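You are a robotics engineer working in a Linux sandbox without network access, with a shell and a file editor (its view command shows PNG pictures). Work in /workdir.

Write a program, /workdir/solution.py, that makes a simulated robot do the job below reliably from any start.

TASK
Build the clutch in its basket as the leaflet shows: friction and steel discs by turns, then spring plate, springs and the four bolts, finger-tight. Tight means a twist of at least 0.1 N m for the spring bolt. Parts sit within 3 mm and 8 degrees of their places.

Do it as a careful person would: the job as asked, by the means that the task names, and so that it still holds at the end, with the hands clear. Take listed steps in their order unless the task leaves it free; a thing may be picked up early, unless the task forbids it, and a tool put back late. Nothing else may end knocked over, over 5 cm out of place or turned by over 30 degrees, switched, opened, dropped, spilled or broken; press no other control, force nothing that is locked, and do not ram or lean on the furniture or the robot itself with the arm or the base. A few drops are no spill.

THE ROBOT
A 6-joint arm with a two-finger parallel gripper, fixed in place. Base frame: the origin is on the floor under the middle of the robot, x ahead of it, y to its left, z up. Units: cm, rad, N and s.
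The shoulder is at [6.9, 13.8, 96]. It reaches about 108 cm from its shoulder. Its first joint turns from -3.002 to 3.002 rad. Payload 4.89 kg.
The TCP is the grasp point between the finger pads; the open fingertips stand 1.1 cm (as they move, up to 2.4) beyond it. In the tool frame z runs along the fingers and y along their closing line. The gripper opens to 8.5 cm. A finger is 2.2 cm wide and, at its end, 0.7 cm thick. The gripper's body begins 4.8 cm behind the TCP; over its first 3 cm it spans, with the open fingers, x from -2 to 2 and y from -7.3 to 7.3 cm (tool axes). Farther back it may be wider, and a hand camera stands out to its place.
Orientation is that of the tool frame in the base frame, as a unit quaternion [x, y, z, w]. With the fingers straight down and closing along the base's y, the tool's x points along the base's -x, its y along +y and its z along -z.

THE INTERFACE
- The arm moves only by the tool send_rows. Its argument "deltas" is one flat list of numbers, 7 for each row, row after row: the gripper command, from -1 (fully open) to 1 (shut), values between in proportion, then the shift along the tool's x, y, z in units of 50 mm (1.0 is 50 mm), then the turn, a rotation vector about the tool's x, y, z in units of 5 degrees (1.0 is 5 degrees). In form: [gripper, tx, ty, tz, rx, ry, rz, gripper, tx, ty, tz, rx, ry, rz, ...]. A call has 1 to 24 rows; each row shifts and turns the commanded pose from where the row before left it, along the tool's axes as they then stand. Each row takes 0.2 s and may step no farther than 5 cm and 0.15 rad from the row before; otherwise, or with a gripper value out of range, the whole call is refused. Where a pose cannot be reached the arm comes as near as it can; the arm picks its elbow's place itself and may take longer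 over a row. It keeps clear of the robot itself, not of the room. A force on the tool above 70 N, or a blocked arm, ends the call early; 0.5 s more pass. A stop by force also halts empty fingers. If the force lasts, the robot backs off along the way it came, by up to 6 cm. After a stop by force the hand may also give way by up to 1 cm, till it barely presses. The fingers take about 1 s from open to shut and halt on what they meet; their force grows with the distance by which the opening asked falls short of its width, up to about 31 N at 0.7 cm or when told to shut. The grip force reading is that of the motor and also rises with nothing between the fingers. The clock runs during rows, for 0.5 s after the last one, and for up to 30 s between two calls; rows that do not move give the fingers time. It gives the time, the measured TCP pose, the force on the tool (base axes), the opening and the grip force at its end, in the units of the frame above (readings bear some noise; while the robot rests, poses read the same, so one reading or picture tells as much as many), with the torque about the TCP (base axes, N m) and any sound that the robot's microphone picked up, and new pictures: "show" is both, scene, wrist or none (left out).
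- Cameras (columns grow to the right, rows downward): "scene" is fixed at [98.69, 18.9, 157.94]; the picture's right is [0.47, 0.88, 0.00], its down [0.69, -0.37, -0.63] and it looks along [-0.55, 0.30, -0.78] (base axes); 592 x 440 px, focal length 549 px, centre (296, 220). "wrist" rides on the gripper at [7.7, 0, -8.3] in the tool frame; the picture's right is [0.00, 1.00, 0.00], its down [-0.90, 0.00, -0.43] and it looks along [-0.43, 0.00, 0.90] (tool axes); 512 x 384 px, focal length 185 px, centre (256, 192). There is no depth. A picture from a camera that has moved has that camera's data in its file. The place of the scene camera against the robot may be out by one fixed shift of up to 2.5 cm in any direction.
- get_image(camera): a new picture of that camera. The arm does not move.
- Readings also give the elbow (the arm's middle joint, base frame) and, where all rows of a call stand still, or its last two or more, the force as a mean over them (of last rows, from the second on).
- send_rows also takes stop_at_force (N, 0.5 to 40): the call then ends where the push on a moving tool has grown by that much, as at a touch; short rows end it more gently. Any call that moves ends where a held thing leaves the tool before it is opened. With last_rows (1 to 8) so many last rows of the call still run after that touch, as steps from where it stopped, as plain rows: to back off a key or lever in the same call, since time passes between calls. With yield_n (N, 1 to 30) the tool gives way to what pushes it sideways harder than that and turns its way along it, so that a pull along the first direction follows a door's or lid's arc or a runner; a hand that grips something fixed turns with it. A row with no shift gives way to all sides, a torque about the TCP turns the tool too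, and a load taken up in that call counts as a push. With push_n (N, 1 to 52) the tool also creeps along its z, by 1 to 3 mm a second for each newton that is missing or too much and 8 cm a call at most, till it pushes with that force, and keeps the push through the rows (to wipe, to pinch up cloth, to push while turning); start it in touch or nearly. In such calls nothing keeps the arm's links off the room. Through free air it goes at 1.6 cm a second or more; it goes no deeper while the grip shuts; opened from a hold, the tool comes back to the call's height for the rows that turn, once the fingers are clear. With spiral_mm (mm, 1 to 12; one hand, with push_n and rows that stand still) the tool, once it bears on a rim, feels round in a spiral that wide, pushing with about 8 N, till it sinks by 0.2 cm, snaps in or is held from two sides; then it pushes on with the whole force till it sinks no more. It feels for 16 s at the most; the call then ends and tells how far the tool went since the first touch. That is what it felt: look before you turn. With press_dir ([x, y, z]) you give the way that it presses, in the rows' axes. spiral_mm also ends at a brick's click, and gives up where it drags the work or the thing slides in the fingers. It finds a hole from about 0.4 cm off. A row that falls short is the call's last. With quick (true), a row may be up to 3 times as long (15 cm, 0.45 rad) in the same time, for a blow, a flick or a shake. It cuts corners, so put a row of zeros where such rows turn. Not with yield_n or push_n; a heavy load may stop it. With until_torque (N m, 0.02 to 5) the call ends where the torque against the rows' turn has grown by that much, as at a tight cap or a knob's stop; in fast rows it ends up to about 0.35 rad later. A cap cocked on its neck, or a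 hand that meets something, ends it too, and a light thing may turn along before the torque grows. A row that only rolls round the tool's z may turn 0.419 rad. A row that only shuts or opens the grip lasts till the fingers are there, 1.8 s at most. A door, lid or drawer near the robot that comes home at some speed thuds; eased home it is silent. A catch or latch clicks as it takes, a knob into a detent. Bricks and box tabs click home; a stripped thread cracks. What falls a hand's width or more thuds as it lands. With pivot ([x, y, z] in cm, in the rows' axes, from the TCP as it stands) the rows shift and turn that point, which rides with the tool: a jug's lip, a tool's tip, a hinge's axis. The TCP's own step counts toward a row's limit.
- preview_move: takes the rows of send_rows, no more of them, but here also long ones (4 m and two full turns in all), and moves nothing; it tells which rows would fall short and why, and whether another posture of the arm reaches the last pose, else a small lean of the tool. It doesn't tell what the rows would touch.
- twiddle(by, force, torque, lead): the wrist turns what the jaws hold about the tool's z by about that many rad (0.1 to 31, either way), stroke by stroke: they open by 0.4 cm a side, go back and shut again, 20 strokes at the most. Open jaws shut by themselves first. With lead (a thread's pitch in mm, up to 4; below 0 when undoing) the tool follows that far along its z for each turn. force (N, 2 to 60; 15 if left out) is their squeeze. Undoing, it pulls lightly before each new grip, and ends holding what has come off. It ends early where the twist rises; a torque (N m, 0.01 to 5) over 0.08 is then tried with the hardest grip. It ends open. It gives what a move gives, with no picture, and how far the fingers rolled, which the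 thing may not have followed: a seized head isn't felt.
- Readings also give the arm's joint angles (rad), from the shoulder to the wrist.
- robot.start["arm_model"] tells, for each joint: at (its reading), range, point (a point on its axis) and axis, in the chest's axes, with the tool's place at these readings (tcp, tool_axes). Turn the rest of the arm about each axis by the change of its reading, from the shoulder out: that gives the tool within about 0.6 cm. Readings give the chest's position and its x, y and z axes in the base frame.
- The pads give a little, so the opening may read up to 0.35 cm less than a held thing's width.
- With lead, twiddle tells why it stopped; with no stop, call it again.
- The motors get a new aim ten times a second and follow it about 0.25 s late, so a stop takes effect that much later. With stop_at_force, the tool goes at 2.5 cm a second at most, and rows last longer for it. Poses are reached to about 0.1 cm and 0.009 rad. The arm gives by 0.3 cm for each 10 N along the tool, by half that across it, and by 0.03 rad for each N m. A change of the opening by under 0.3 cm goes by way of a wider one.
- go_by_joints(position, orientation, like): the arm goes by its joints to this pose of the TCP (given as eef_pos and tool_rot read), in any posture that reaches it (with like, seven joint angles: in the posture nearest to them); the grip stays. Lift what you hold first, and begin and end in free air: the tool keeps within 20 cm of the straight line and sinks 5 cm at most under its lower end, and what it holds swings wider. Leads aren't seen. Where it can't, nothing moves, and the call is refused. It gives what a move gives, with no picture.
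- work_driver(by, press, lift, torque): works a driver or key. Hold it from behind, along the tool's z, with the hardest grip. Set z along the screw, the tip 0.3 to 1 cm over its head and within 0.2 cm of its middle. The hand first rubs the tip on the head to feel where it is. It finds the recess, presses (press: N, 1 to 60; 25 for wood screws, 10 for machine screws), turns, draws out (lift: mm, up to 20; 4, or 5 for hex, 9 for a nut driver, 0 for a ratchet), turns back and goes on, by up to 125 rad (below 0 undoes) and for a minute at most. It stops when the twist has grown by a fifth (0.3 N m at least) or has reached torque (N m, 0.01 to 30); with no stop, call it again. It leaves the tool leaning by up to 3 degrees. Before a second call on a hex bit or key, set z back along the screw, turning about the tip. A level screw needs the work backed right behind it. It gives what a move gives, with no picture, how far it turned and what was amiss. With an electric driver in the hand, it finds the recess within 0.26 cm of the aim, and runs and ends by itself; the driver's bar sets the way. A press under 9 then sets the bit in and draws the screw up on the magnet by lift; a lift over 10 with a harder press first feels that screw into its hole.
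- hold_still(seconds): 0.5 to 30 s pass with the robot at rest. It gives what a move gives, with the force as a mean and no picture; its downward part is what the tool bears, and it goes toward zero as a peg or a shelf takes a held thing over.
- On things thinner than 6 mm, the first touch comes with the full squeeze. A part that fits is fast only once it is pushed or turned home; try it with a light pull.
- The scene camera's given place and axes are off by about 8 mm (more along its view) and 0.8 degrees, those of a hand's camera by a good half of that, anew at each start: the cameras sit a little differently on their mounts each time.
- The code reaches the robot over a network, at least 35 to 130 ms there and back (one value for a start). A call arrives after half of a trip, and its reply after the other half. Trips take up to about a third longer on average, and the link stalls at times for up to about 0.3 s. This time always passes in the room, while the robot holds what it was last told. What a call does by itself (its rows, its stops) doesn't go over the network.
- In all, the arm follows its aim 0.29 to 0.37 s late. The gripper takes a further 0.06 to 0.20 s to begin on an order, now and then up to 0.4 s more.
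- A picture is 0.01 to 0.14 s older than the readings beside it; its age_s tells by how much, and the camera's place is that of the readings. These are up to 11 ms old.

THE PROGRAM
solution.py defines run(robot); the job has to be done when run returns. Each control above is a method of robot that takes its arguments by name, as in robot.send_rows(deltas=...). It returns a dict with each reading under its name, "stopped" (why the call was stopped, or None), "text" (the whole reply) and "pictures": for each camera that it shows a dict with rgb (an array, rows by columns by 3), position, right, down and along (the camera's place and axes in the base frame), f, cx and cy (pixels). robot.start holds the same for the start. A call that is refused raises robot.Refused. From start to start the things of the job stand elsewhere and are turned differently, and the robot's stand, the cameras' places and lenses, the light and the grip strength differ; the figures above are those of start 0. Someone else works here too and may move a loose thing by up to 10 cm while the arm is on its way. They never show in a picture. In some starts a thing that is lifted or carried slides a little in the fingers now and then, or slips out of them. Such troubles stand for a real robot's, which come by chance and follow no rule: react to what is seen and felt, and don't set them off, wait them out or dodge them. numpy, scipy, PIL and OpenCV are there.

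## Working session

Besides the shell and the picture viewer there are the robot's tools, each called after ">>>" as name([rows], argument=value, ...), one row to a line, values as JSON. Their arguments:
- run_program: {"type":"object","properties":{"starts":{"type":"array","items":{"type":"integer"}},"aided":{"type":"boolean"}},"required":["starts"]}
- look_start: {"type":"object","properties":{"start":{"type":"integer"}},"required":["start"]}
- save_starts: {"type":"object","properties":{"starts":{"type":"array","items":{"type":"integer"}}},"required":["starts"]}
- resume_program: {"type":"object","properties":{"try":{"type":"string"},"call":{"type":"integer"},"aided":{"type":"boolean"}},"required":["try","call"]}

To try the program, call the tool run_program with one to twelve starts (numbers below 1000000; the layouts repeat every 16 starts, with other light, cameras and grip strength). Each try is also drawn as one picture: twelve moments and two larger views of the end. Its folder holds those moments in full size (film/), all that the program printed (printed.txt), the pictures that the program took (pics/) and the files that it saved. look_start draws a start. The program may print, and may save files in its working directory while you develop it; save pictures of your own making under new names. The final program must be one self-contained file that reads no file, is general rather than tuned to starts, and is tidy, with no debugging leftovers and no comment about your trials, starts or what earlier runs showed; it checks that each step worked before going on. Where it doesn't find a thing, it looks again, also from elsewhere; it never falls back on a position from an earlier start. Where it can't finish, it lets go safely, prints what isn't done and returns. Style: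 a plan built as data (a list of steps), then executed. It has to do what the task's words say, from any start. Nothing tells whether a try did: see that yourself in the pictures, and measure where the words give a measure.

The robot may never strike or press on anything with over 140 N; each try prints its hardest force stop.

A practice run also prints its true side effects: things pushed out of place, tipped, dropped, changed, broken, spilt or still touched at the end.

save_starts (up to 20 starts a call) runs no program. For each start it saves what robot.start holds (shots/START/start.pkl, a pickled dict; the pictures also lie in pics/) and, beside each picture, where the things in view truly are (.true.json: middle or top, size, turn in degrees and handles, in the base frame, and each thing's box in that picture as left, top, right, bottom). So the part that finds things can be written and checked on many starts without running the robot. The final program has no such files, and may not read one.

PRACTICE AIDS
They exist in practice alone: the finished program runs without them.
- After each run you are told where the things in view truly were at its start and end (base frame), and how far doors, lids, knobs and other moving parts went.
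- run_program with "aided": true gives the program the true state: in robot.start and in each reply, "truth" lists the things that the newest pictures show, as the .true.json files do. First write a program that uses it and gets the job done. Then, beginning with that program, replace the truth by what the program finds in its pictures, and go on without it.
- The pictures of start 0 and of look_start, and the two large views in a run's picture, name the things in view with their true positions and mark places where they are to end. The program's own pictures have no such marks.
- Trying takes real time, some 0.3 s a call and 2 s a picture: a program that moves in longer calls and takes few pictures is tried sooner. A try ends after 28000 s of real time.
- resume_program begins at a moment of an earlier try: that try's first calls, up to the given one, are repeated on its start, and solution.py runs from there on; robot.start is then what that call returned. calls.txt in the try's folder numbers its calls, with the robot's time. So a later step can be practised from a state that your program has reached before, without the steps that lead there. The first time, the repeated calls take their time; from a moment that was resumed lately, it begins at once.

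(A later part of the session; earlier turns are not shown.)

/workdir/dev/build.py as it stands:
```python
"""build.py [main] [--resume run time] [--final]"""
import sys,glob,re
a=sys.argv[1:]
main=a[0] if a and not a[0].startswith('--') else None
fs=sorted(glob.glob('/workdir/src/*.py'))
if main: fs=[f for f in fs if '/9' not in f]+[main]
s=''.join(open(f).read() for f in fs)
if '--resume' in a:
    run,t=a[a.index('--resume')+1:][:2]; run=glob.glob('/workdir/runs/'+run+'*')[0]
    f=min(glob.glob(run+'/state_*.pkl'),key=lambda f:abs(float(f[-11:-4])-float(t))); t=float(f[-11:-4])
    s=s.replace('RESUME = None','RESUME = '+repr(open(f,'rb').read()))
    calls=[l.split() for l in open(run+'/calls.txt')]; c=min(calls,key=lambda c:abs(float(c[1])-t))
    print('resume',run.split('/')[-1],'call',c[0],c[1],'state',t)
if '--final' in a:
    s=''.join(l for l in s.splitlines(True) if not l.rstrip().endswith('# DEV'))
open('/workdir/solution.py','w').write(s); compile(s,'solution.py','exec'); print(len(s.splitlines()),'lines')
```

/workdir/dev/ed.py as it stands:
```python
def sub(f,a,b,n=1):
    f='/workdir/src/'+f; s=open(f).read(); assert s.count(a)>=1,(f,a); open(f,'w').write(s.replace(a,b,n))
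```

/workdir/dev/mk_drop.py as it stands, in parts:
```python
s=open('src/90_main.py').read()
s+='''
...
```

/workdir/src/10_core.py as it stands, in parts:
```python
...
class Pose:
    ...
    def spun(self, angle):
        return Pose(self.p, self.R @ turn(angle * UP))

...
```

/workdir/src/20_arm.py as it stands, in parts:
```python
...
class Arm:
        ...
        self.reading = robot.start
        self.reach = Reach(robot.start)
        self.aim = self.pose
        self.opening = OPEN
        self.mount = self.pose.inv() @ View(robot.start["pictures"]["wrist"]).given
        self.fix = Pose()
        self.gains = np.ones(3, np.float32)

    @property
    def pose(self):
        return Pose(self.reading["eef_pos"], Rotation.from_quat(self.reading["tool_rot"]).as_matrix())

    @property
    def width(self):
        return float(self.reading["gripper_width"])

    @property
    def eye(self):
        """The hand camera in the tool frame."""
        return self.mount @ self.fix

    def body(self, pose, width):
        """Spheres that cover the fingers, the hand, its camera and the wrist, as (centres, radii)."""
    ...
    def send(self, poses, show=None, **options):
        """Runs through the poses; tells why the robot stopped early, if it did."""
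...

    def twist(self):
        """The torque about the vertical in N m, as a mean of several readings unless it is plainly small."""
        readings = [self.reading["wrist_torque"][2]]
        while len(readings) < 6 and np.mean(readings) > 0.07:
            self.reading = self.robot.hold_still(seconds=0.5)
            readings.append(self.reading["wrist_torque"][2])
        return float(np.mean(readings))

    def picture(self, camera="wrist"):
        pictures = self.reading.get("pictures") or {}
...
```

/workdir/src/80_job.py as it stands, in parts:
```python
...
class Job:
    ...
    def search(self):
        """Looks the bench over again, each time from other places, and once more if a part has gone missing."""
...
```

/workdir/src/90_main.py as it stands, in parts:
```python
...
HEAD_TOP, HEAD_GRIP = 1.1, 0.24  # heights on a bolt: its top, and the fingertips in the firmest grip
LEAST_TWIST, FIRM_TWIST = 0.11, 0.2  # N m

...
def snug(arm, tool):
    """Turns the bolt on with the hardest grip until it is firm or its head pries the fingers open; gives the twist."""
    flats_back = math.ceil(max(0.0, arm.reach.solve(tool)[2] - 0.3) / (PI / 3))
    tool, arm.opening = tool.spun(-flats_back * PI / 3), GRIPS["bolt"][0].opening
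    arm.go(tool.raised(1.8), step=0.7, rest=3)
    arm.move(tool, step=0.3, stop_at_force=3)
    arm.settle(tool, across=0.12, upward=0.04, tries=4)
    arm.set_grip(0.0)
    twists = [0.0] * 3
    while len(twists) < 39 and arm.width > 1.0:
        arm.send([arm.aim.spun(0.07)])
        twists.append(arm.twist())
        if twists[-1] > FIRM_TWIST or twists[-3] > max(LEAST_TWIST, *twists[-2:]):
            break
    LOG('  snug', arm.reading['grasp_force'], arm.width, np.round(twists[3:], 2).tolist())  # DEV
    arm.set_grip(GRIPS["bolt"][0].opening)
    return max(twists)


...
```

```bash
cd /workdir && grep -E "^## +(twiddle|step|tight|trouble|lowered|took|in hand)" runs/037_start88/trace.txt | sed "s/'name': 'spring bolt', //; s/'size.*'yaw'/yaw/; s/, 'box.*//; s/##  *//" | cut -c1-200
```

```text
took [ 0.1  -0.11  0.03] 1.36
in hand [ 0.07 -0.    0.  ] [-0.  0. -0.] 0.68 1.36
lowered 0.49 [0.4, -0.9, 0.5]
lowered 0.48 [-0.2, -0.8, 6.0]
lowered -0.12 [0.9, 1.9, 0.6]
twiddle 133.7 [39.86, 64.78, 85.29] 19.024 7 None None
twiddle 195.5 [39.88, 64.78, 85.05] 15.708 6 None None
twiddle 224.0 [39.81, 64.87, 85.02] 5.271 3 None None
step 4 -105.6 [39.86 64.86 85.02] 1.32 [-0.02, 0.0, 0.14] 0.123 [-0.1, 0.0, -0.4] {'centre': [39.9, 64.8, 82.2], yaw: 28.0, 'tilt': 0, 'foot_top_z': [81.1, 83.4]}
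step 5 -109.8 [39.87 64.89 85.02] 1.38 [-0.02, -0.01, 0.18] 0.118 [3.0, -0.7, 0.5] 
step 6 -113.9 [39.89 64.89 85.02] 1.38 [-0.03, -0.01, 0.12] 0.07 [1.0, -0.1, 3.9] 
step 7 -117.9 [39.88 64.87 85.01] 1.38 [0.0, -0.08, 0.09] 0.07 [3.8, 1.1, 2.6] 
step 8 -122.0 [39.86 64.83 85.01] 1.38 [0.03, -0.09, 0.09] 0.07 [4.4, -0.4, 0.3] 
step 9 -126.0 [39.83 64.8  85.02] 1.38 [0.03, -0.05, 0.08] 0.04 [4.3, 0.3, 0.0] 
step 10 -129.9 [39.84 64.8  85.01] 1.38 [0.0, 0.0, 0.02] 0.02 [3.0, -1.4, 0.8] {'centre': [39.9, 64.8, 82.2], yaw: 28.0, 'tilt': 0, 'foot_top_z': [81.1, 83.4]}
step 11 -134.1 [39.83 64.81 85.01] 1.38 [-0.02, -0.03, 0.03] 0.03 [2.0, -1.4, 1.2] 
step 12 -138.1 [39.83 64.8  85.  ] 1.32 [-0.02, -0.03, 0.02] 0.02 [1.9, -1.5, 0.6] 
step 13 -142.1 [39.84 64.79 84.98] 1.26 [0.0, -0.05, -0.03] -0.03 [2.5, -1.7, 0.2] 
step 14 -146.2 [39.81 64.79 84.97] 1.24 [-0.03, -0.06, -0.06] -0.06 [2.6, -1.4, 0.8] 
step 15 -149.9 [39.8  64.77 84.97] 1.23 [-0.01, -0.02, 0.03] 0.03 [0.6, -0.7, 0.5] 
step 16 -153.9 [39.79 64.78 84.97] 1.23 [-0.02, -0.02, 0.14] 0.102 [1.8, -1.7, -0.3] {'centre': [39.9, 64.8, 82.2], yaw: 28.0, 'tilt': 0, 'foot_top_z': [81.1, 83.4]}
step 17 -157.7 [39.77 64.79 84.99] 1.24 [-0.01, -0.02, 0.21] 0.153 [-0.4, 0.0, -0.5] 
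step 18 -161.7 [39.77 64.8  84.99] 1.28 [0.01, 0.01, 0.23] 0.168 [-1.1, 0.2, -1.0] 
step 19 -166.1 [39.82 64.81 84.99] 1.33 [-0.02, 0.1, 0.15] 0.12 [-3.2, 0.1, 0.6] 
step 20 -169.8 [39.87 64.83 84.99] 1.35 [-0.02, 0.01, 0.1] 0.103 [-2.9, -0.5, 0.3] 
step 21 -174.0 [39.88 64.83 84.99] 1.35 [-0.01, -0.02, 0.11] 0.073 [-0.1, 0.1, 0.2] 
step 22 -177.9 [39.87 64.83 84.99] 1.35 [-0.01, 0.03, 0.07] 0.07 [-0.6, 0.0, 0.0] {'centre': [39.9, 64.8, 82.2], yaw: 28.0, 'tilt': 0, 'foot_top_z': [81.1, 83.4]}
step 23 177.9 [39.83 64.82 84.98] 1.35 [0.06, -0.03, 0.04] 0.04 [1.3, 2.6, -0.3] 
tight 0.168 0.15
took [ 0.01  0.08 -0.  ] 1.38
in hand [0.07 0.   0.  ] [-0.  0.  0.] 0.39 1.38
lowered 0.41 [-0.7, 0.2, -0.4]
lowered -0.03 [-2.0, -0.7, -0.2]
twiddle 408.5 [36.21, 64.84, 85.26] 19.024 7 None None
twiddle 469.4 [36.22, 64.87, 85.15] 15.708 6 None None
twiddle 498.4 [36.24, 64.8, 85.04] 5.271 3 None None
step 4 -105.7 [36.17 64.65 84.94] 1.29 [-0.03, 0.0, -0.01] -0.01 [0.0, -0.4, -0.1] {'centre': [36.2, 64.8, 82.2], yaw: 5.0, 'tilt': 0, 'foot_top_z': [81.1, 83.4]}
step 5 -109.6 [36.15 64.64 84.94] 1.24 [0.0, -0.03, -0.08] -0.08 [0.1, -0.1, -2.9] 
step 6 -113.9 [36.14 64.65 84.96] 1.21 [0.03, -0.04, 0.01] 0.01 [0.3, -0.1, -0.6] 
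step 7 -117.5 [36.12 64.62 84.97] 1.25 [0.01, -0.04, 0.13] 0.105 [-0.8, 5.3, -2.8] 
step 8 -121.2 [36.09 64.6  84.97] 1.31 [0.03, 0.06, 0.17] 0.152 [-3.4, 4.2, -2.2] 
step 9 -125.6 [36.05 64.59 84.98] 1.31 [0.0, 0.05, 0.15] 0.11 [-3.0, -0.2, -2.4] 
step 10 -129.7 [36.06 64.62 84.98] 1.31 [-0.01, 0.09, 0.16] 0.122 [-3.7, 0.9, -0.5] {'centre': [36.2, 64.8, 82.3], yaw: 5.0, 'tilt': 0, 'foot_top_z': [81.1, 83.4]}
step 11 -133.7 [36.04 64.62 84.99] 1.36 [0.01, 0.04, 0.15] 0.107 [-3.0, 1.9, 0.1] 
step 12 -137.5 [36.05 64.64 84.99] 1.36 [0.01, 0.04, 0.09] 0.07 [-1.3, 4.5, -3.7] 
step 13 -141.6 [36.02 64.62 84.99] 1.36 [0.06, 0.06, 0.1] 0.065 [-6.1, 3.7, -0.9] 
step 14 -145.6 [36.03 64.66 85.  ] 1.36 [0.06, 0.12, 0.08] 0.07 [-5.5, 4.2, 0.4] 
step 15 -149.7 [36.06 64.73 84.99] 1.36 [0.0, 0.08, 0.03] 0.03 [-3.3, 0.8, -0.1] 
step 16 -153.8 [36.05 64.73 85.  ] 1.36 [0.06, 0.08, 0.05] 0.05 [-4.1, 4.3, -0.3] {'centre': [36.2, 64.8, 82.3], yaw: 5.0, 'tilt': 0, 'foot_top_z': [81.1, 83.4]}
step 17 -157.5 [36.04 64.74 85.01] 1.36 [0.06, 0.09, 0.01] 0.01 [-3.7, 5.2, -1.0] 
step 18 -161.9 [36.05 64.75 85.02] 1.31 [0.17, 0.11, -0.03] -0.03 [-5.8, 7.4, -0.2] 
step 19 -166.0 [36.09 64.77 85.03] 1.3 [0.1, 0.05, -0.06] -0.06 [-5.2, 7.8, -0.5] 
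step 20 -169.8 [36.12 64.77 85.03] 1.24 [0.12, 0.09, -0.09] -0.09 [-4.1, 4.5, 1.1] 
step 21 -173.8 [36.12 64.78 85.04] 1.22 [0.12, 0.08, -0.02] -0.02 [-1.5, 7.1, 0.9] 
step 22 -177.5 [36.1  64.79 85.05] 1.25 [0.12, 0.01, 0.13] 0.138 [-2.7, 5.8, -0.6] {'centre': [36.2, 64.8, 82.3], yaw: 5.0, 'tilt': 0, 'foot_top_z': [81.1, 83.4]}
step 23 178.3 [36.09 64.8  85.05] 1.27 [0.19, 0.06, 0.17] 0.157 [-1.7, 6.3, 0.2] 
tight 0.157 0.15
took [-0.08 -0.1   0.  ] 1.35
in hand [-0.06 -0.   -0.  ] [-0. -0. -0.] 0.49 1.35
lowered 0.5 [-0.3, -0.1, 0.5]
lowered 0.49 [-1.0, 2.3, 5.7]
lowered -0.21 [-0.7, 1.1, 0.6]
twiddle 681.1 [36.21, 61.15, 85.23] 19.024 7 None None
twiddle 743.4 [36.19, 61.08, 84.93] 15.708 6 None None
twiddle 780.7 [36.13, 61.16, 84.9] 5.009 4 the twist at the wrist rose to the torque asked for None
step 4 -100.0 [36.17 61.12 84.8 ] 1.29 [0.0, -0.04, 0.17] 0.113 [3.1, -1.5, 0.1] {'centre': [36.2, 61.1, 82.1], yaw: -31.0, 'tilt': 0, 'foot_top_z': [81.0, 83.3]}
step 5 -104.1 [36.18 61.14 84.81] 1.31 [0.01, -0.04, 0.14] 0.113 [2.9, -0.8, 0.0] 
step 6 -108.2 [36.19 61.19 84.81] 1.36 [0.01, -0.01, 0.12] 0.097 [2.3, -1.3, 0.0] 
step 7 -112.2 [36.17 61.14 84.81] 1.36 [0.01, -0.01, 0.15] 0.078 [3.4, 0.6, -0.7] 
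step 8 -116.2 [36.17 61.13 84.81] 1.36 [-0.02, -0.05, 0.1] 0.07 [3.8, -0.9, 0.5] 
step 9 -120.0 [36.19 61.14 84.81] 1.41 [-0.04, -0.02, 0.07] 0.07 [2.8, -1.5, 0.7] 
step 10 -124.1 [36.2  61.17 84.81] 1.36 [-0.03, -0.02, 0.05] 0.05 [3.4, -1.8, -0.8] {'centre': [36.2, 61.1, 82.1], yaw: -31.0, 'tilt': 0, 'foot_top_z': [81.0, 83.3]}
step 11 -128.4 [36.19 61.12 84.81] 1.36 [0.05, -0.03, 0.02] 0.02 [1.3, 1.4, 0.7] 
step 12 -132.1 [36.18 61.11 84.81] 1.36 [-0.03, -0.03, 0.01] 0.01 [0.9, 0.4, -0.8] 
step 13 -136.4 [36.18 61.12 84.81] 1.34 [0.01, 0.01, 0.0] 0.0 [0.6, -0.1, 0.0] 
step 14 -140.5 [36.21 61.13 84.81] 1.34 [0.02, -0.05, -0.06] -0.06 [0.1, -0.3, 0.5] 
step 15 -144.4 [36.21 61.13 84.81] 1.29 [-0.01, -0.01, 0.0] 0.0 [0.3, 0.4, -0.8] 
step 16 -148.3 [36.21 61.13 84.81] 1.22 [-0.02, 0.02, -0.04] -0.04 [-0.7, 0.1, 0.0] {'centre': [36.2, 61.1, 82.1], yaw: -31.0, 'tilt': 0, 'foot_top_z': [81.0, 83.3]}
step 17 -152.4 [36.18 61.11 84.81] 1.18 [-0.05, -0.06, 0.1] 0.063 [3.5, -0.5, -0.1] 
step 18 -156.1 [36.2  61.13 84.81] 1.23 [-0.03, -0.06, 0.22] 0.158 [2.1, -2.4, -0.2] 
step 19 -160.1 [36.21 61.12 84.81] 1.27 [-0.11, -0.06, 0.16] 0.145 [2.2, -2.4, 0.2] 
step 20 -164.1 [36.16 61.11 84.81] 1.32 [-0.01, -0.07, 0.15] 0.117 [2.9, -0.5, 1.9] 
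step 21 -168.3 [36.13 61.1  84.81] 1.36 [-0.08, -0.04, 0.13] 0.085 [2.2, -3.1, 1.1] 
step 22 -172.2 [36.11 61.12 84.81] 1.36 [-0.1, -0.05, 0.11] 0.06 [0.6, -2.5, 1.3] {'centre': [36.2, 61.1, 82.1], yaw: -31.0, 'tilt': 0, 'foot_top_z': [81.0, 83.3]}
step 23 -176.2 [36.06 61.13 84.81] 1.36 [-0.11, -0.04, 0.08] 0.07 [2.1, -2.0, 0.0] 
tight 0.158 0.03
took [0.1  0.09 0.03] 1.4
in hand [-0.03 -0.    0.  ] [-0. -0. -0.] 0.42 1.4
lowered 0.47 [-0.3, 0.5, 1.2]
lowered 0.46 [-0.5, -0.8, 6.3]
lowered -0.11 [0.0, -0.2, 0.4]
twiddle 965.7 [39.85, 61.13, 85.24] 19.024 7 None None
twiddle 1026.9 [39.87, 61.07, 85.1] 15.708 6 None None
twiddle 1057.6 [39.82, 61.22, 84.96] 5.271 3 None None
step 4 -105.7 [39.87 61.17 84.98] 1.31 [-0.05, -0.05, -0.01] -0.01 [3.4, -1.5, -0.4] {'centre': [39.9, 61.1, 82.2], yaw: 1.0, 'tilt': 0, 'foot_top_z': [81.1, 83.4]}
step 5 -110.1 [39.86 61.14 84.98] 1.26 [0.04, -0.06, -0.09] -0.09 [2.6, 1.7, 0.3] 
step 6 -114.0 [39.86 61.13 84.98] 1.26 [0.01, -0.02, -0.05] -0.05 [0.0, 0.0, 0.0] 
step 7 -118.2 [39.86 61.13 84.98] 1.21 [0.01, 0.0, 0.03] 0.03 [1.0, 0.3, 0.2] 
step 8 -121.8 [39.85 61.12 84.98] 1.22 [0.01, -0.01, 0.11] 0.097 [-0.3, -0.5, 0.1] 
step 9 -125.7 [39.86 61.12 84.98] 1.28 [0.01, -0.01, 0.18] 0.143 [0.5, -0.3, 0.7] 
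step 10 -129.9 [39.87 61.15 84.98] 1.28 [-0.02, -0.06, 0.18] 0.14 [1.4, -0.9, 0.1] {'centre': [39.9, 61.1, 82.2], yaw: 1.0, 'tilt': 0, 'foot_top_z': [81.1, 83.4]}
step 11 -134.0 [39.83 61.12 84.98] 1.33 [0.02, -0.07, 0.14] 0.117 [2.7, -1.3, -0.9] 
step 12 -137.8 [39.8  61.14 84.98] 1.38 [-0.03, -0.02, 0.15] 0.117 [1.8, -0.2, -1.0] 
step 13 -141.8 [39.8  61.15 84.98] 1.38 [0.0, -0.02, 0.07] 0.07 [3.7, -2.1, 0.1] 
step 14 -146.0 [39.8  61.16 84.98] 1.38 [-0.04, -0.06, 0.09] 0.066 [2.2, -0.9, 0.5] 
step 15 -150.0 [39.8  61.15 84.98] 1.38 [-0.02, 0.04, 0.03] 0.03 [0.4, -0.7, -0.4] 
step 16 -154.1 [39.81 61.16 84.99] 1.38 [0.0, -0.03, 0.09] 0.06 [0.3, -1.2, -0.5] {'centre': [39.9, 61.1, 82.3], yaw: 1.0, 'tilt': 0, 'foot_top_z': [81.1, 83.4]}
step 17 -157.9 [39.8  61.17 85.  ] 1.38 [0.0, -0.04, 0.04] 0.04 [1.4, -2.0, -0.3] 
step 18 -162.2 [39.79 61.17 85.01] 1.38 [0.01, 0.04, 0.03] 0.03 [0.4, -0.9, 0.3] 
step 19 -165.9 [39.8  61.18 85.01] 1.32 [0.05, 0.01, 0.0] 0.0 [-0.7, 0.1, 0.3] 
step 20 -170.2 [39.79 61.18 85.01] 1.28 [0.02, 0.02, -0.03] -0.03 [-1.1, 0.6, 0.1] 
step 21 -174.2 [39.78 61.19 85.  ] 1.24 [-0.01, -0.02, -0.08] -0.08 [-0.6, 0.3, 2.3] 
step 22 -178.1 [39.75 61.18 84.99] 1.18 [0.0, 0.02, 0.0] 0.0 [-0.4, 0.3, 2.4] {'centre': [39.9, 61.1, 82.2], yaw: 1.0, 'tilt': 0, 'foot_top_z': [81.1, 83.4]}
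step 23 178.0 [39.73 61.18 84.99] 1.25 [0.01, -0.03, 0.19] 0.1 [-0.2, 0.2, -0.4] 
tight 0.143 0.18
```

```bash
cd /workdir && python3 - <<'E'
import re,ast
for r in ('037_start88','037_start93'):
    cur=[]
    for l in open(f'runs/{r}/trace.txt'):
        if l.startswith('##   step'):
            m=re.findall(r'\[[^\]]*\]',l); t=ast.literal_eval(m[1])[2]
            mean=float(l.split(m[1])[1].split()[0]); y=re.search(r"'yaw': ([-\d.]+)",l)
            cur.append(f"{t*100:.0f}/{mean*100:.0f}"+(f"<{y.group(1)}>" if y else ''))
        if l.startswith('##   twiddle'): print('   ',l.strip()[3:110])
        if l.startswith('##   tight'): print(r,' '.join(cur), l.strip()); cur=[]
E
tail -n 30 runs/037_start93/printed.txt; sed -n 60,64p runs/037_start93/calls.txt
```

```text
      twiddle 133.7 [39.86, 64.78, 85.29] 19.024 7 None None
      twiddle 195.5 [39.88, 64.78, 85.05] 15.708 6 None None
      twiddle 224.0 [39.81, 64.87, 85.02] 5.271 3 None None
037_start88 14/12<28.0> 18/12 12/7 9/7 9/7 8/4 2/2<28.0> 3/3 2/2 -3/-3 -6/-6 3/3 14/10<28.0> 21/15 23/17 15/12 10/10 11/7 7/7<28.0> 4/4 ##   tight 0.168 0.15
      twiddle 408.5 [36.21, 64.84, 85.26] 19.024 7 None None
      twiddle 469.4 [36.22, 64.87, 85.15] 15.708 6 None None
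      twiddle 498.4 [36.24, 64.8, 85.04] 5.271 3 None None
037_start88 -1/-1<5.0> -8/-8 1/1 13/10 17/15 15/11 16/12<5.0> 15/11 9/7 10/6 8/7 3/3 5/5<5.0> 1/1 -3/-3 -6/-6 -9/-9 -2/-2 13/14<5.0> 17/16 ##   tight 0.157 0.15
      twiddle 681.1 [36.21, 61.15, 85.23] 19.024 7 None None
      twiddle 743.4 [36.19, 61.08, 84.93] 15.708 6 None None
      twiddle 780.7 [36.13, 61.16, 84.9] 5.009 4 the twist at the wrist rose to the torque asked for None
037_start88 17/11<-31.0> 14/11 12/10 15/8 10/7 7/7 5/5<-31.0> 2/2 1/1 0/0 -6/-6 0/0 -4/-4<-31.0> 10/6 22/16 16/14 15/12 13/8 11/6<-31.0> 8/7 ##   tight 0.158 0.03
      twiddle 965.7 [39.85, 61.13, 85.24] 19.024 7 None None
      twiddle 1026.9 [39.87, 61.07, 85.1] 15.708 6 None None
      twiddle 1057.6 [39.82, 61.22, 84.96] 5.271 3 None None
037_start88 -1/-1<1.0> -9/-9 -5/-5 3/3 11/10 18/14 18/14<1.0> 14/12 15/12 7/7 9/7 3/3 9/6<1.0> 4/4 3/3 0/0 -3/-3 -8/-8 0/0<1.0> 19/10 ##   tight 0.143 0.18
      twiddle 116.5 [39.9, 74.81, 85.35] 18.85 7 None None
      twiddle 177.1 [39.89, 74.79, 85.14] 15.882 6 None None
      twiddle 220.8 [39.9, 74.8, 85.13] 4.416 5 the twist at the wrist rose to the torque asked for None
037_start93 12/6<-3.0> 10/7 6/6 3/3 3/3 1/1 -5/-5<-3.0> -4/-4 -8/-8 8/7 21/13 19/14 16/12<-3.0> 15/10 11/9 10/8 7/7 4/4 6/6<-3.0> 5/5 ##   tight 0.143 0.08
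      twiddle 392.2 [36.22, 74.89, 85.48] 18.85 7 None None
      twiddle 454.0 [36.24, 74.8, 85.14] 15.708 6 None None
      twiddle 479.6 [36.22, 74.84, 85.13] 2.862 3 the twist at the wrist rose to the torque asked for None
037_start93 19/15<-5.0> 13/14 15/12 4/4 4/4 10/7 4/4<-5.0> 1/1 3/3 -1/-1 -4/-4 -7/-7 -7/-7<-5.0> 6/6 20/14 17/16 17/14 16/12 9/9<-5.0> 11/8 ##   tight 0.162 0.1
      twiddle 668.2 [36.2, 71.14, 85.43] 18.85 7 None None
      twiddle 729.9 [36.18, 71.17, 85.22] 15.708 6 None None
      twiddle 760.0 [36.22, 71.07, 85.06] 5.445 3 None None
037_start93 3/3<-8.0> 2/2 -4/-4 -1/-1 -10/-10 -1/-1 5/5<-8.0> 20/18 18/15 20/14 15/10 9/6 10/7<-8.0> 9/6 8/7 7/7 0/0 1/1 -3/-3<-7.0> -7/-7 ##   tight 0.182 -0.04
      twiddle 914.8 [39.87, 71.14, 85.55] 19.024 7 None None
      twiddle 976.6 [39.88, 71.09, 85.2] 15.708 6 None None
      twiddle 1012.4 [39.86, 71.12, 85.18] 5.271 4 None None
037_start93 1/1<173.0> -1/-1 -1/-1 -4/-4 1/1 15/10 19/16<173.0> 17/15 12/12 11/10 10/7 10/8 10/7<173.0> 4/4 2/2 -1/-1 -5/-5 -7/-7 -6/-6<173.0> 2/2 ##   tight 0.162 0.09
The clutch is built.
60 262.6 s send_rows
61 263.7 s hold_still
62 264.9 s hold_still
63 266.0 s hold_still
64 267.2 s hold_still
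```

View /workdir/runs/036_start93/film.png

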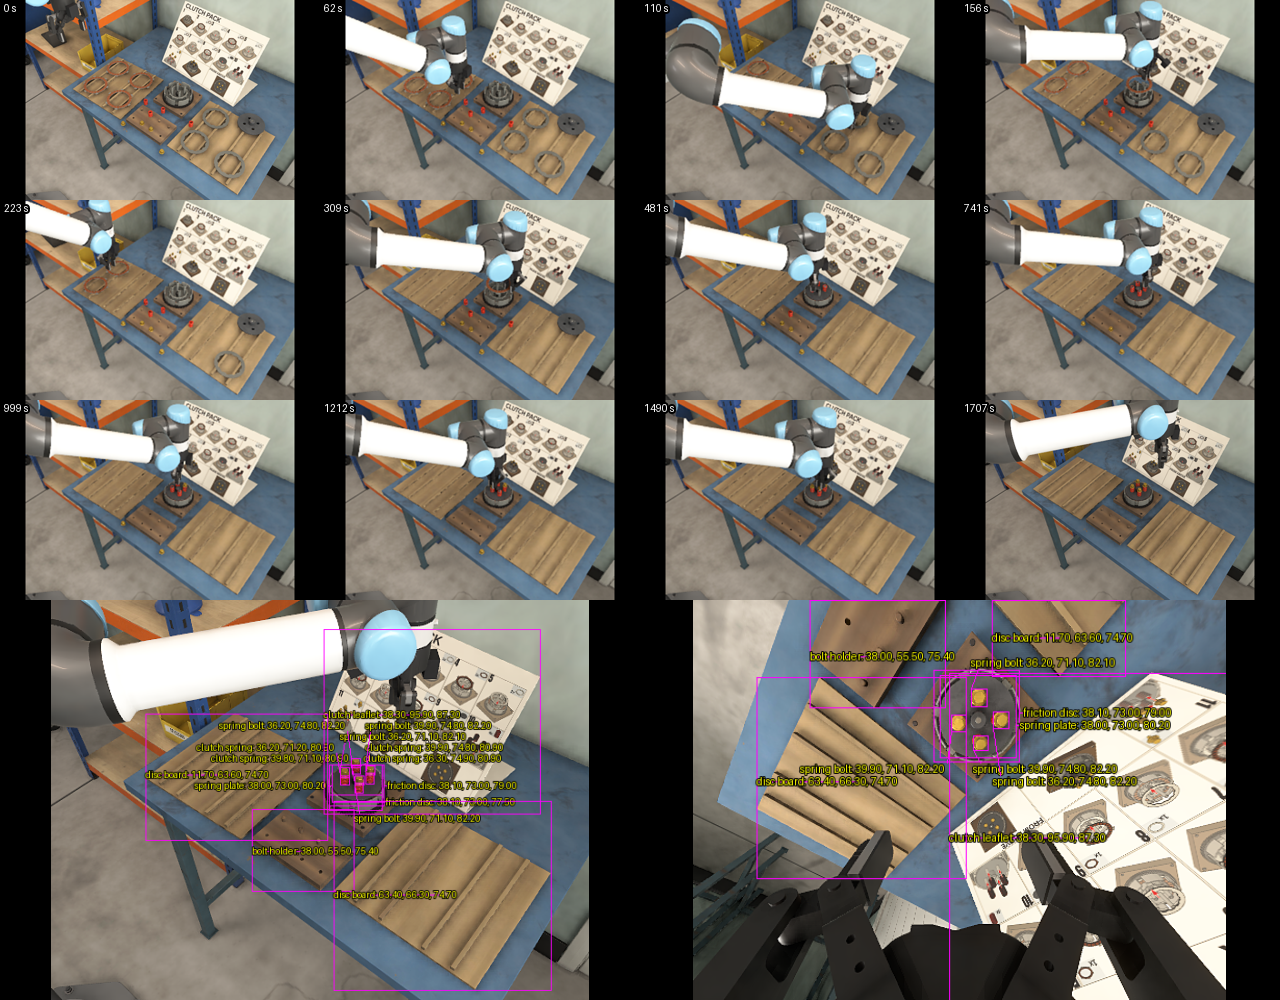

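```bash
cd /workdir && python3 - <<'E'
exec(open('dev/ed.py').read())
sub('20_arm.py','''    def twist(self):
        """The torque about the vertical in N m, as a mean of several readings unless it is plainly small."""
        readings = [self.reading["wrist_torque"][2]]
        while len(readings) < 6 and np.mean(readings) > 0.07:
            self.reading = self.robot.hold_still(seconds=0.5)
            readings.append(self.reading["wrist_torque"][2])
        return float(np.mean(readings))

''','')
sub('20_arm.py','''    @property
    def eye(self):''','''    @property
    def twist(self):
        """The torque about the vertical in N m."""
        return float(self.reading["wrist_torque"][2])

    @property
    def eye(self):''')
sub('90_main.py','LEAST_TWIST, FIRM_TWIST = 0.11, 0.2  # N m','LEAST_TWIST, GOOD_TWIST, FIRM_TWIST = 0.125, 0.16, 0.2  # N m')
sub('90_main.py','''    twists = [0.0] * 3
    while len(twists) < 39 and arm.width > 1.0:
        arm.send([arm.aim.spun(0.07)])
        twists.append(arm.twist())
        if twists[-1] > FIRM_TWIST or twists[-3] > max(LEAST_TWIST, *twists[-2:]):
            break
''','''    twists = [0.0]
    for enough in [GOOD_TWIST] * 18 + [LEAST_TWIST] * 18:
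        before = arm.twist
        arm.send([arm.aim.spun(0.07)])
        twists.append((before + arm.twist) / 2)
        if arm.width < 1.0 or twists[-1] > FIRM_TWIST or twists[-2] > max(enough, twists[-1]):
            break
''')
sub('90_main.py','np.round(twists[3:], 2)','np.round(twists[1:], 2)')
E
python3 dev/build.py
```

```text
2144 lines
```

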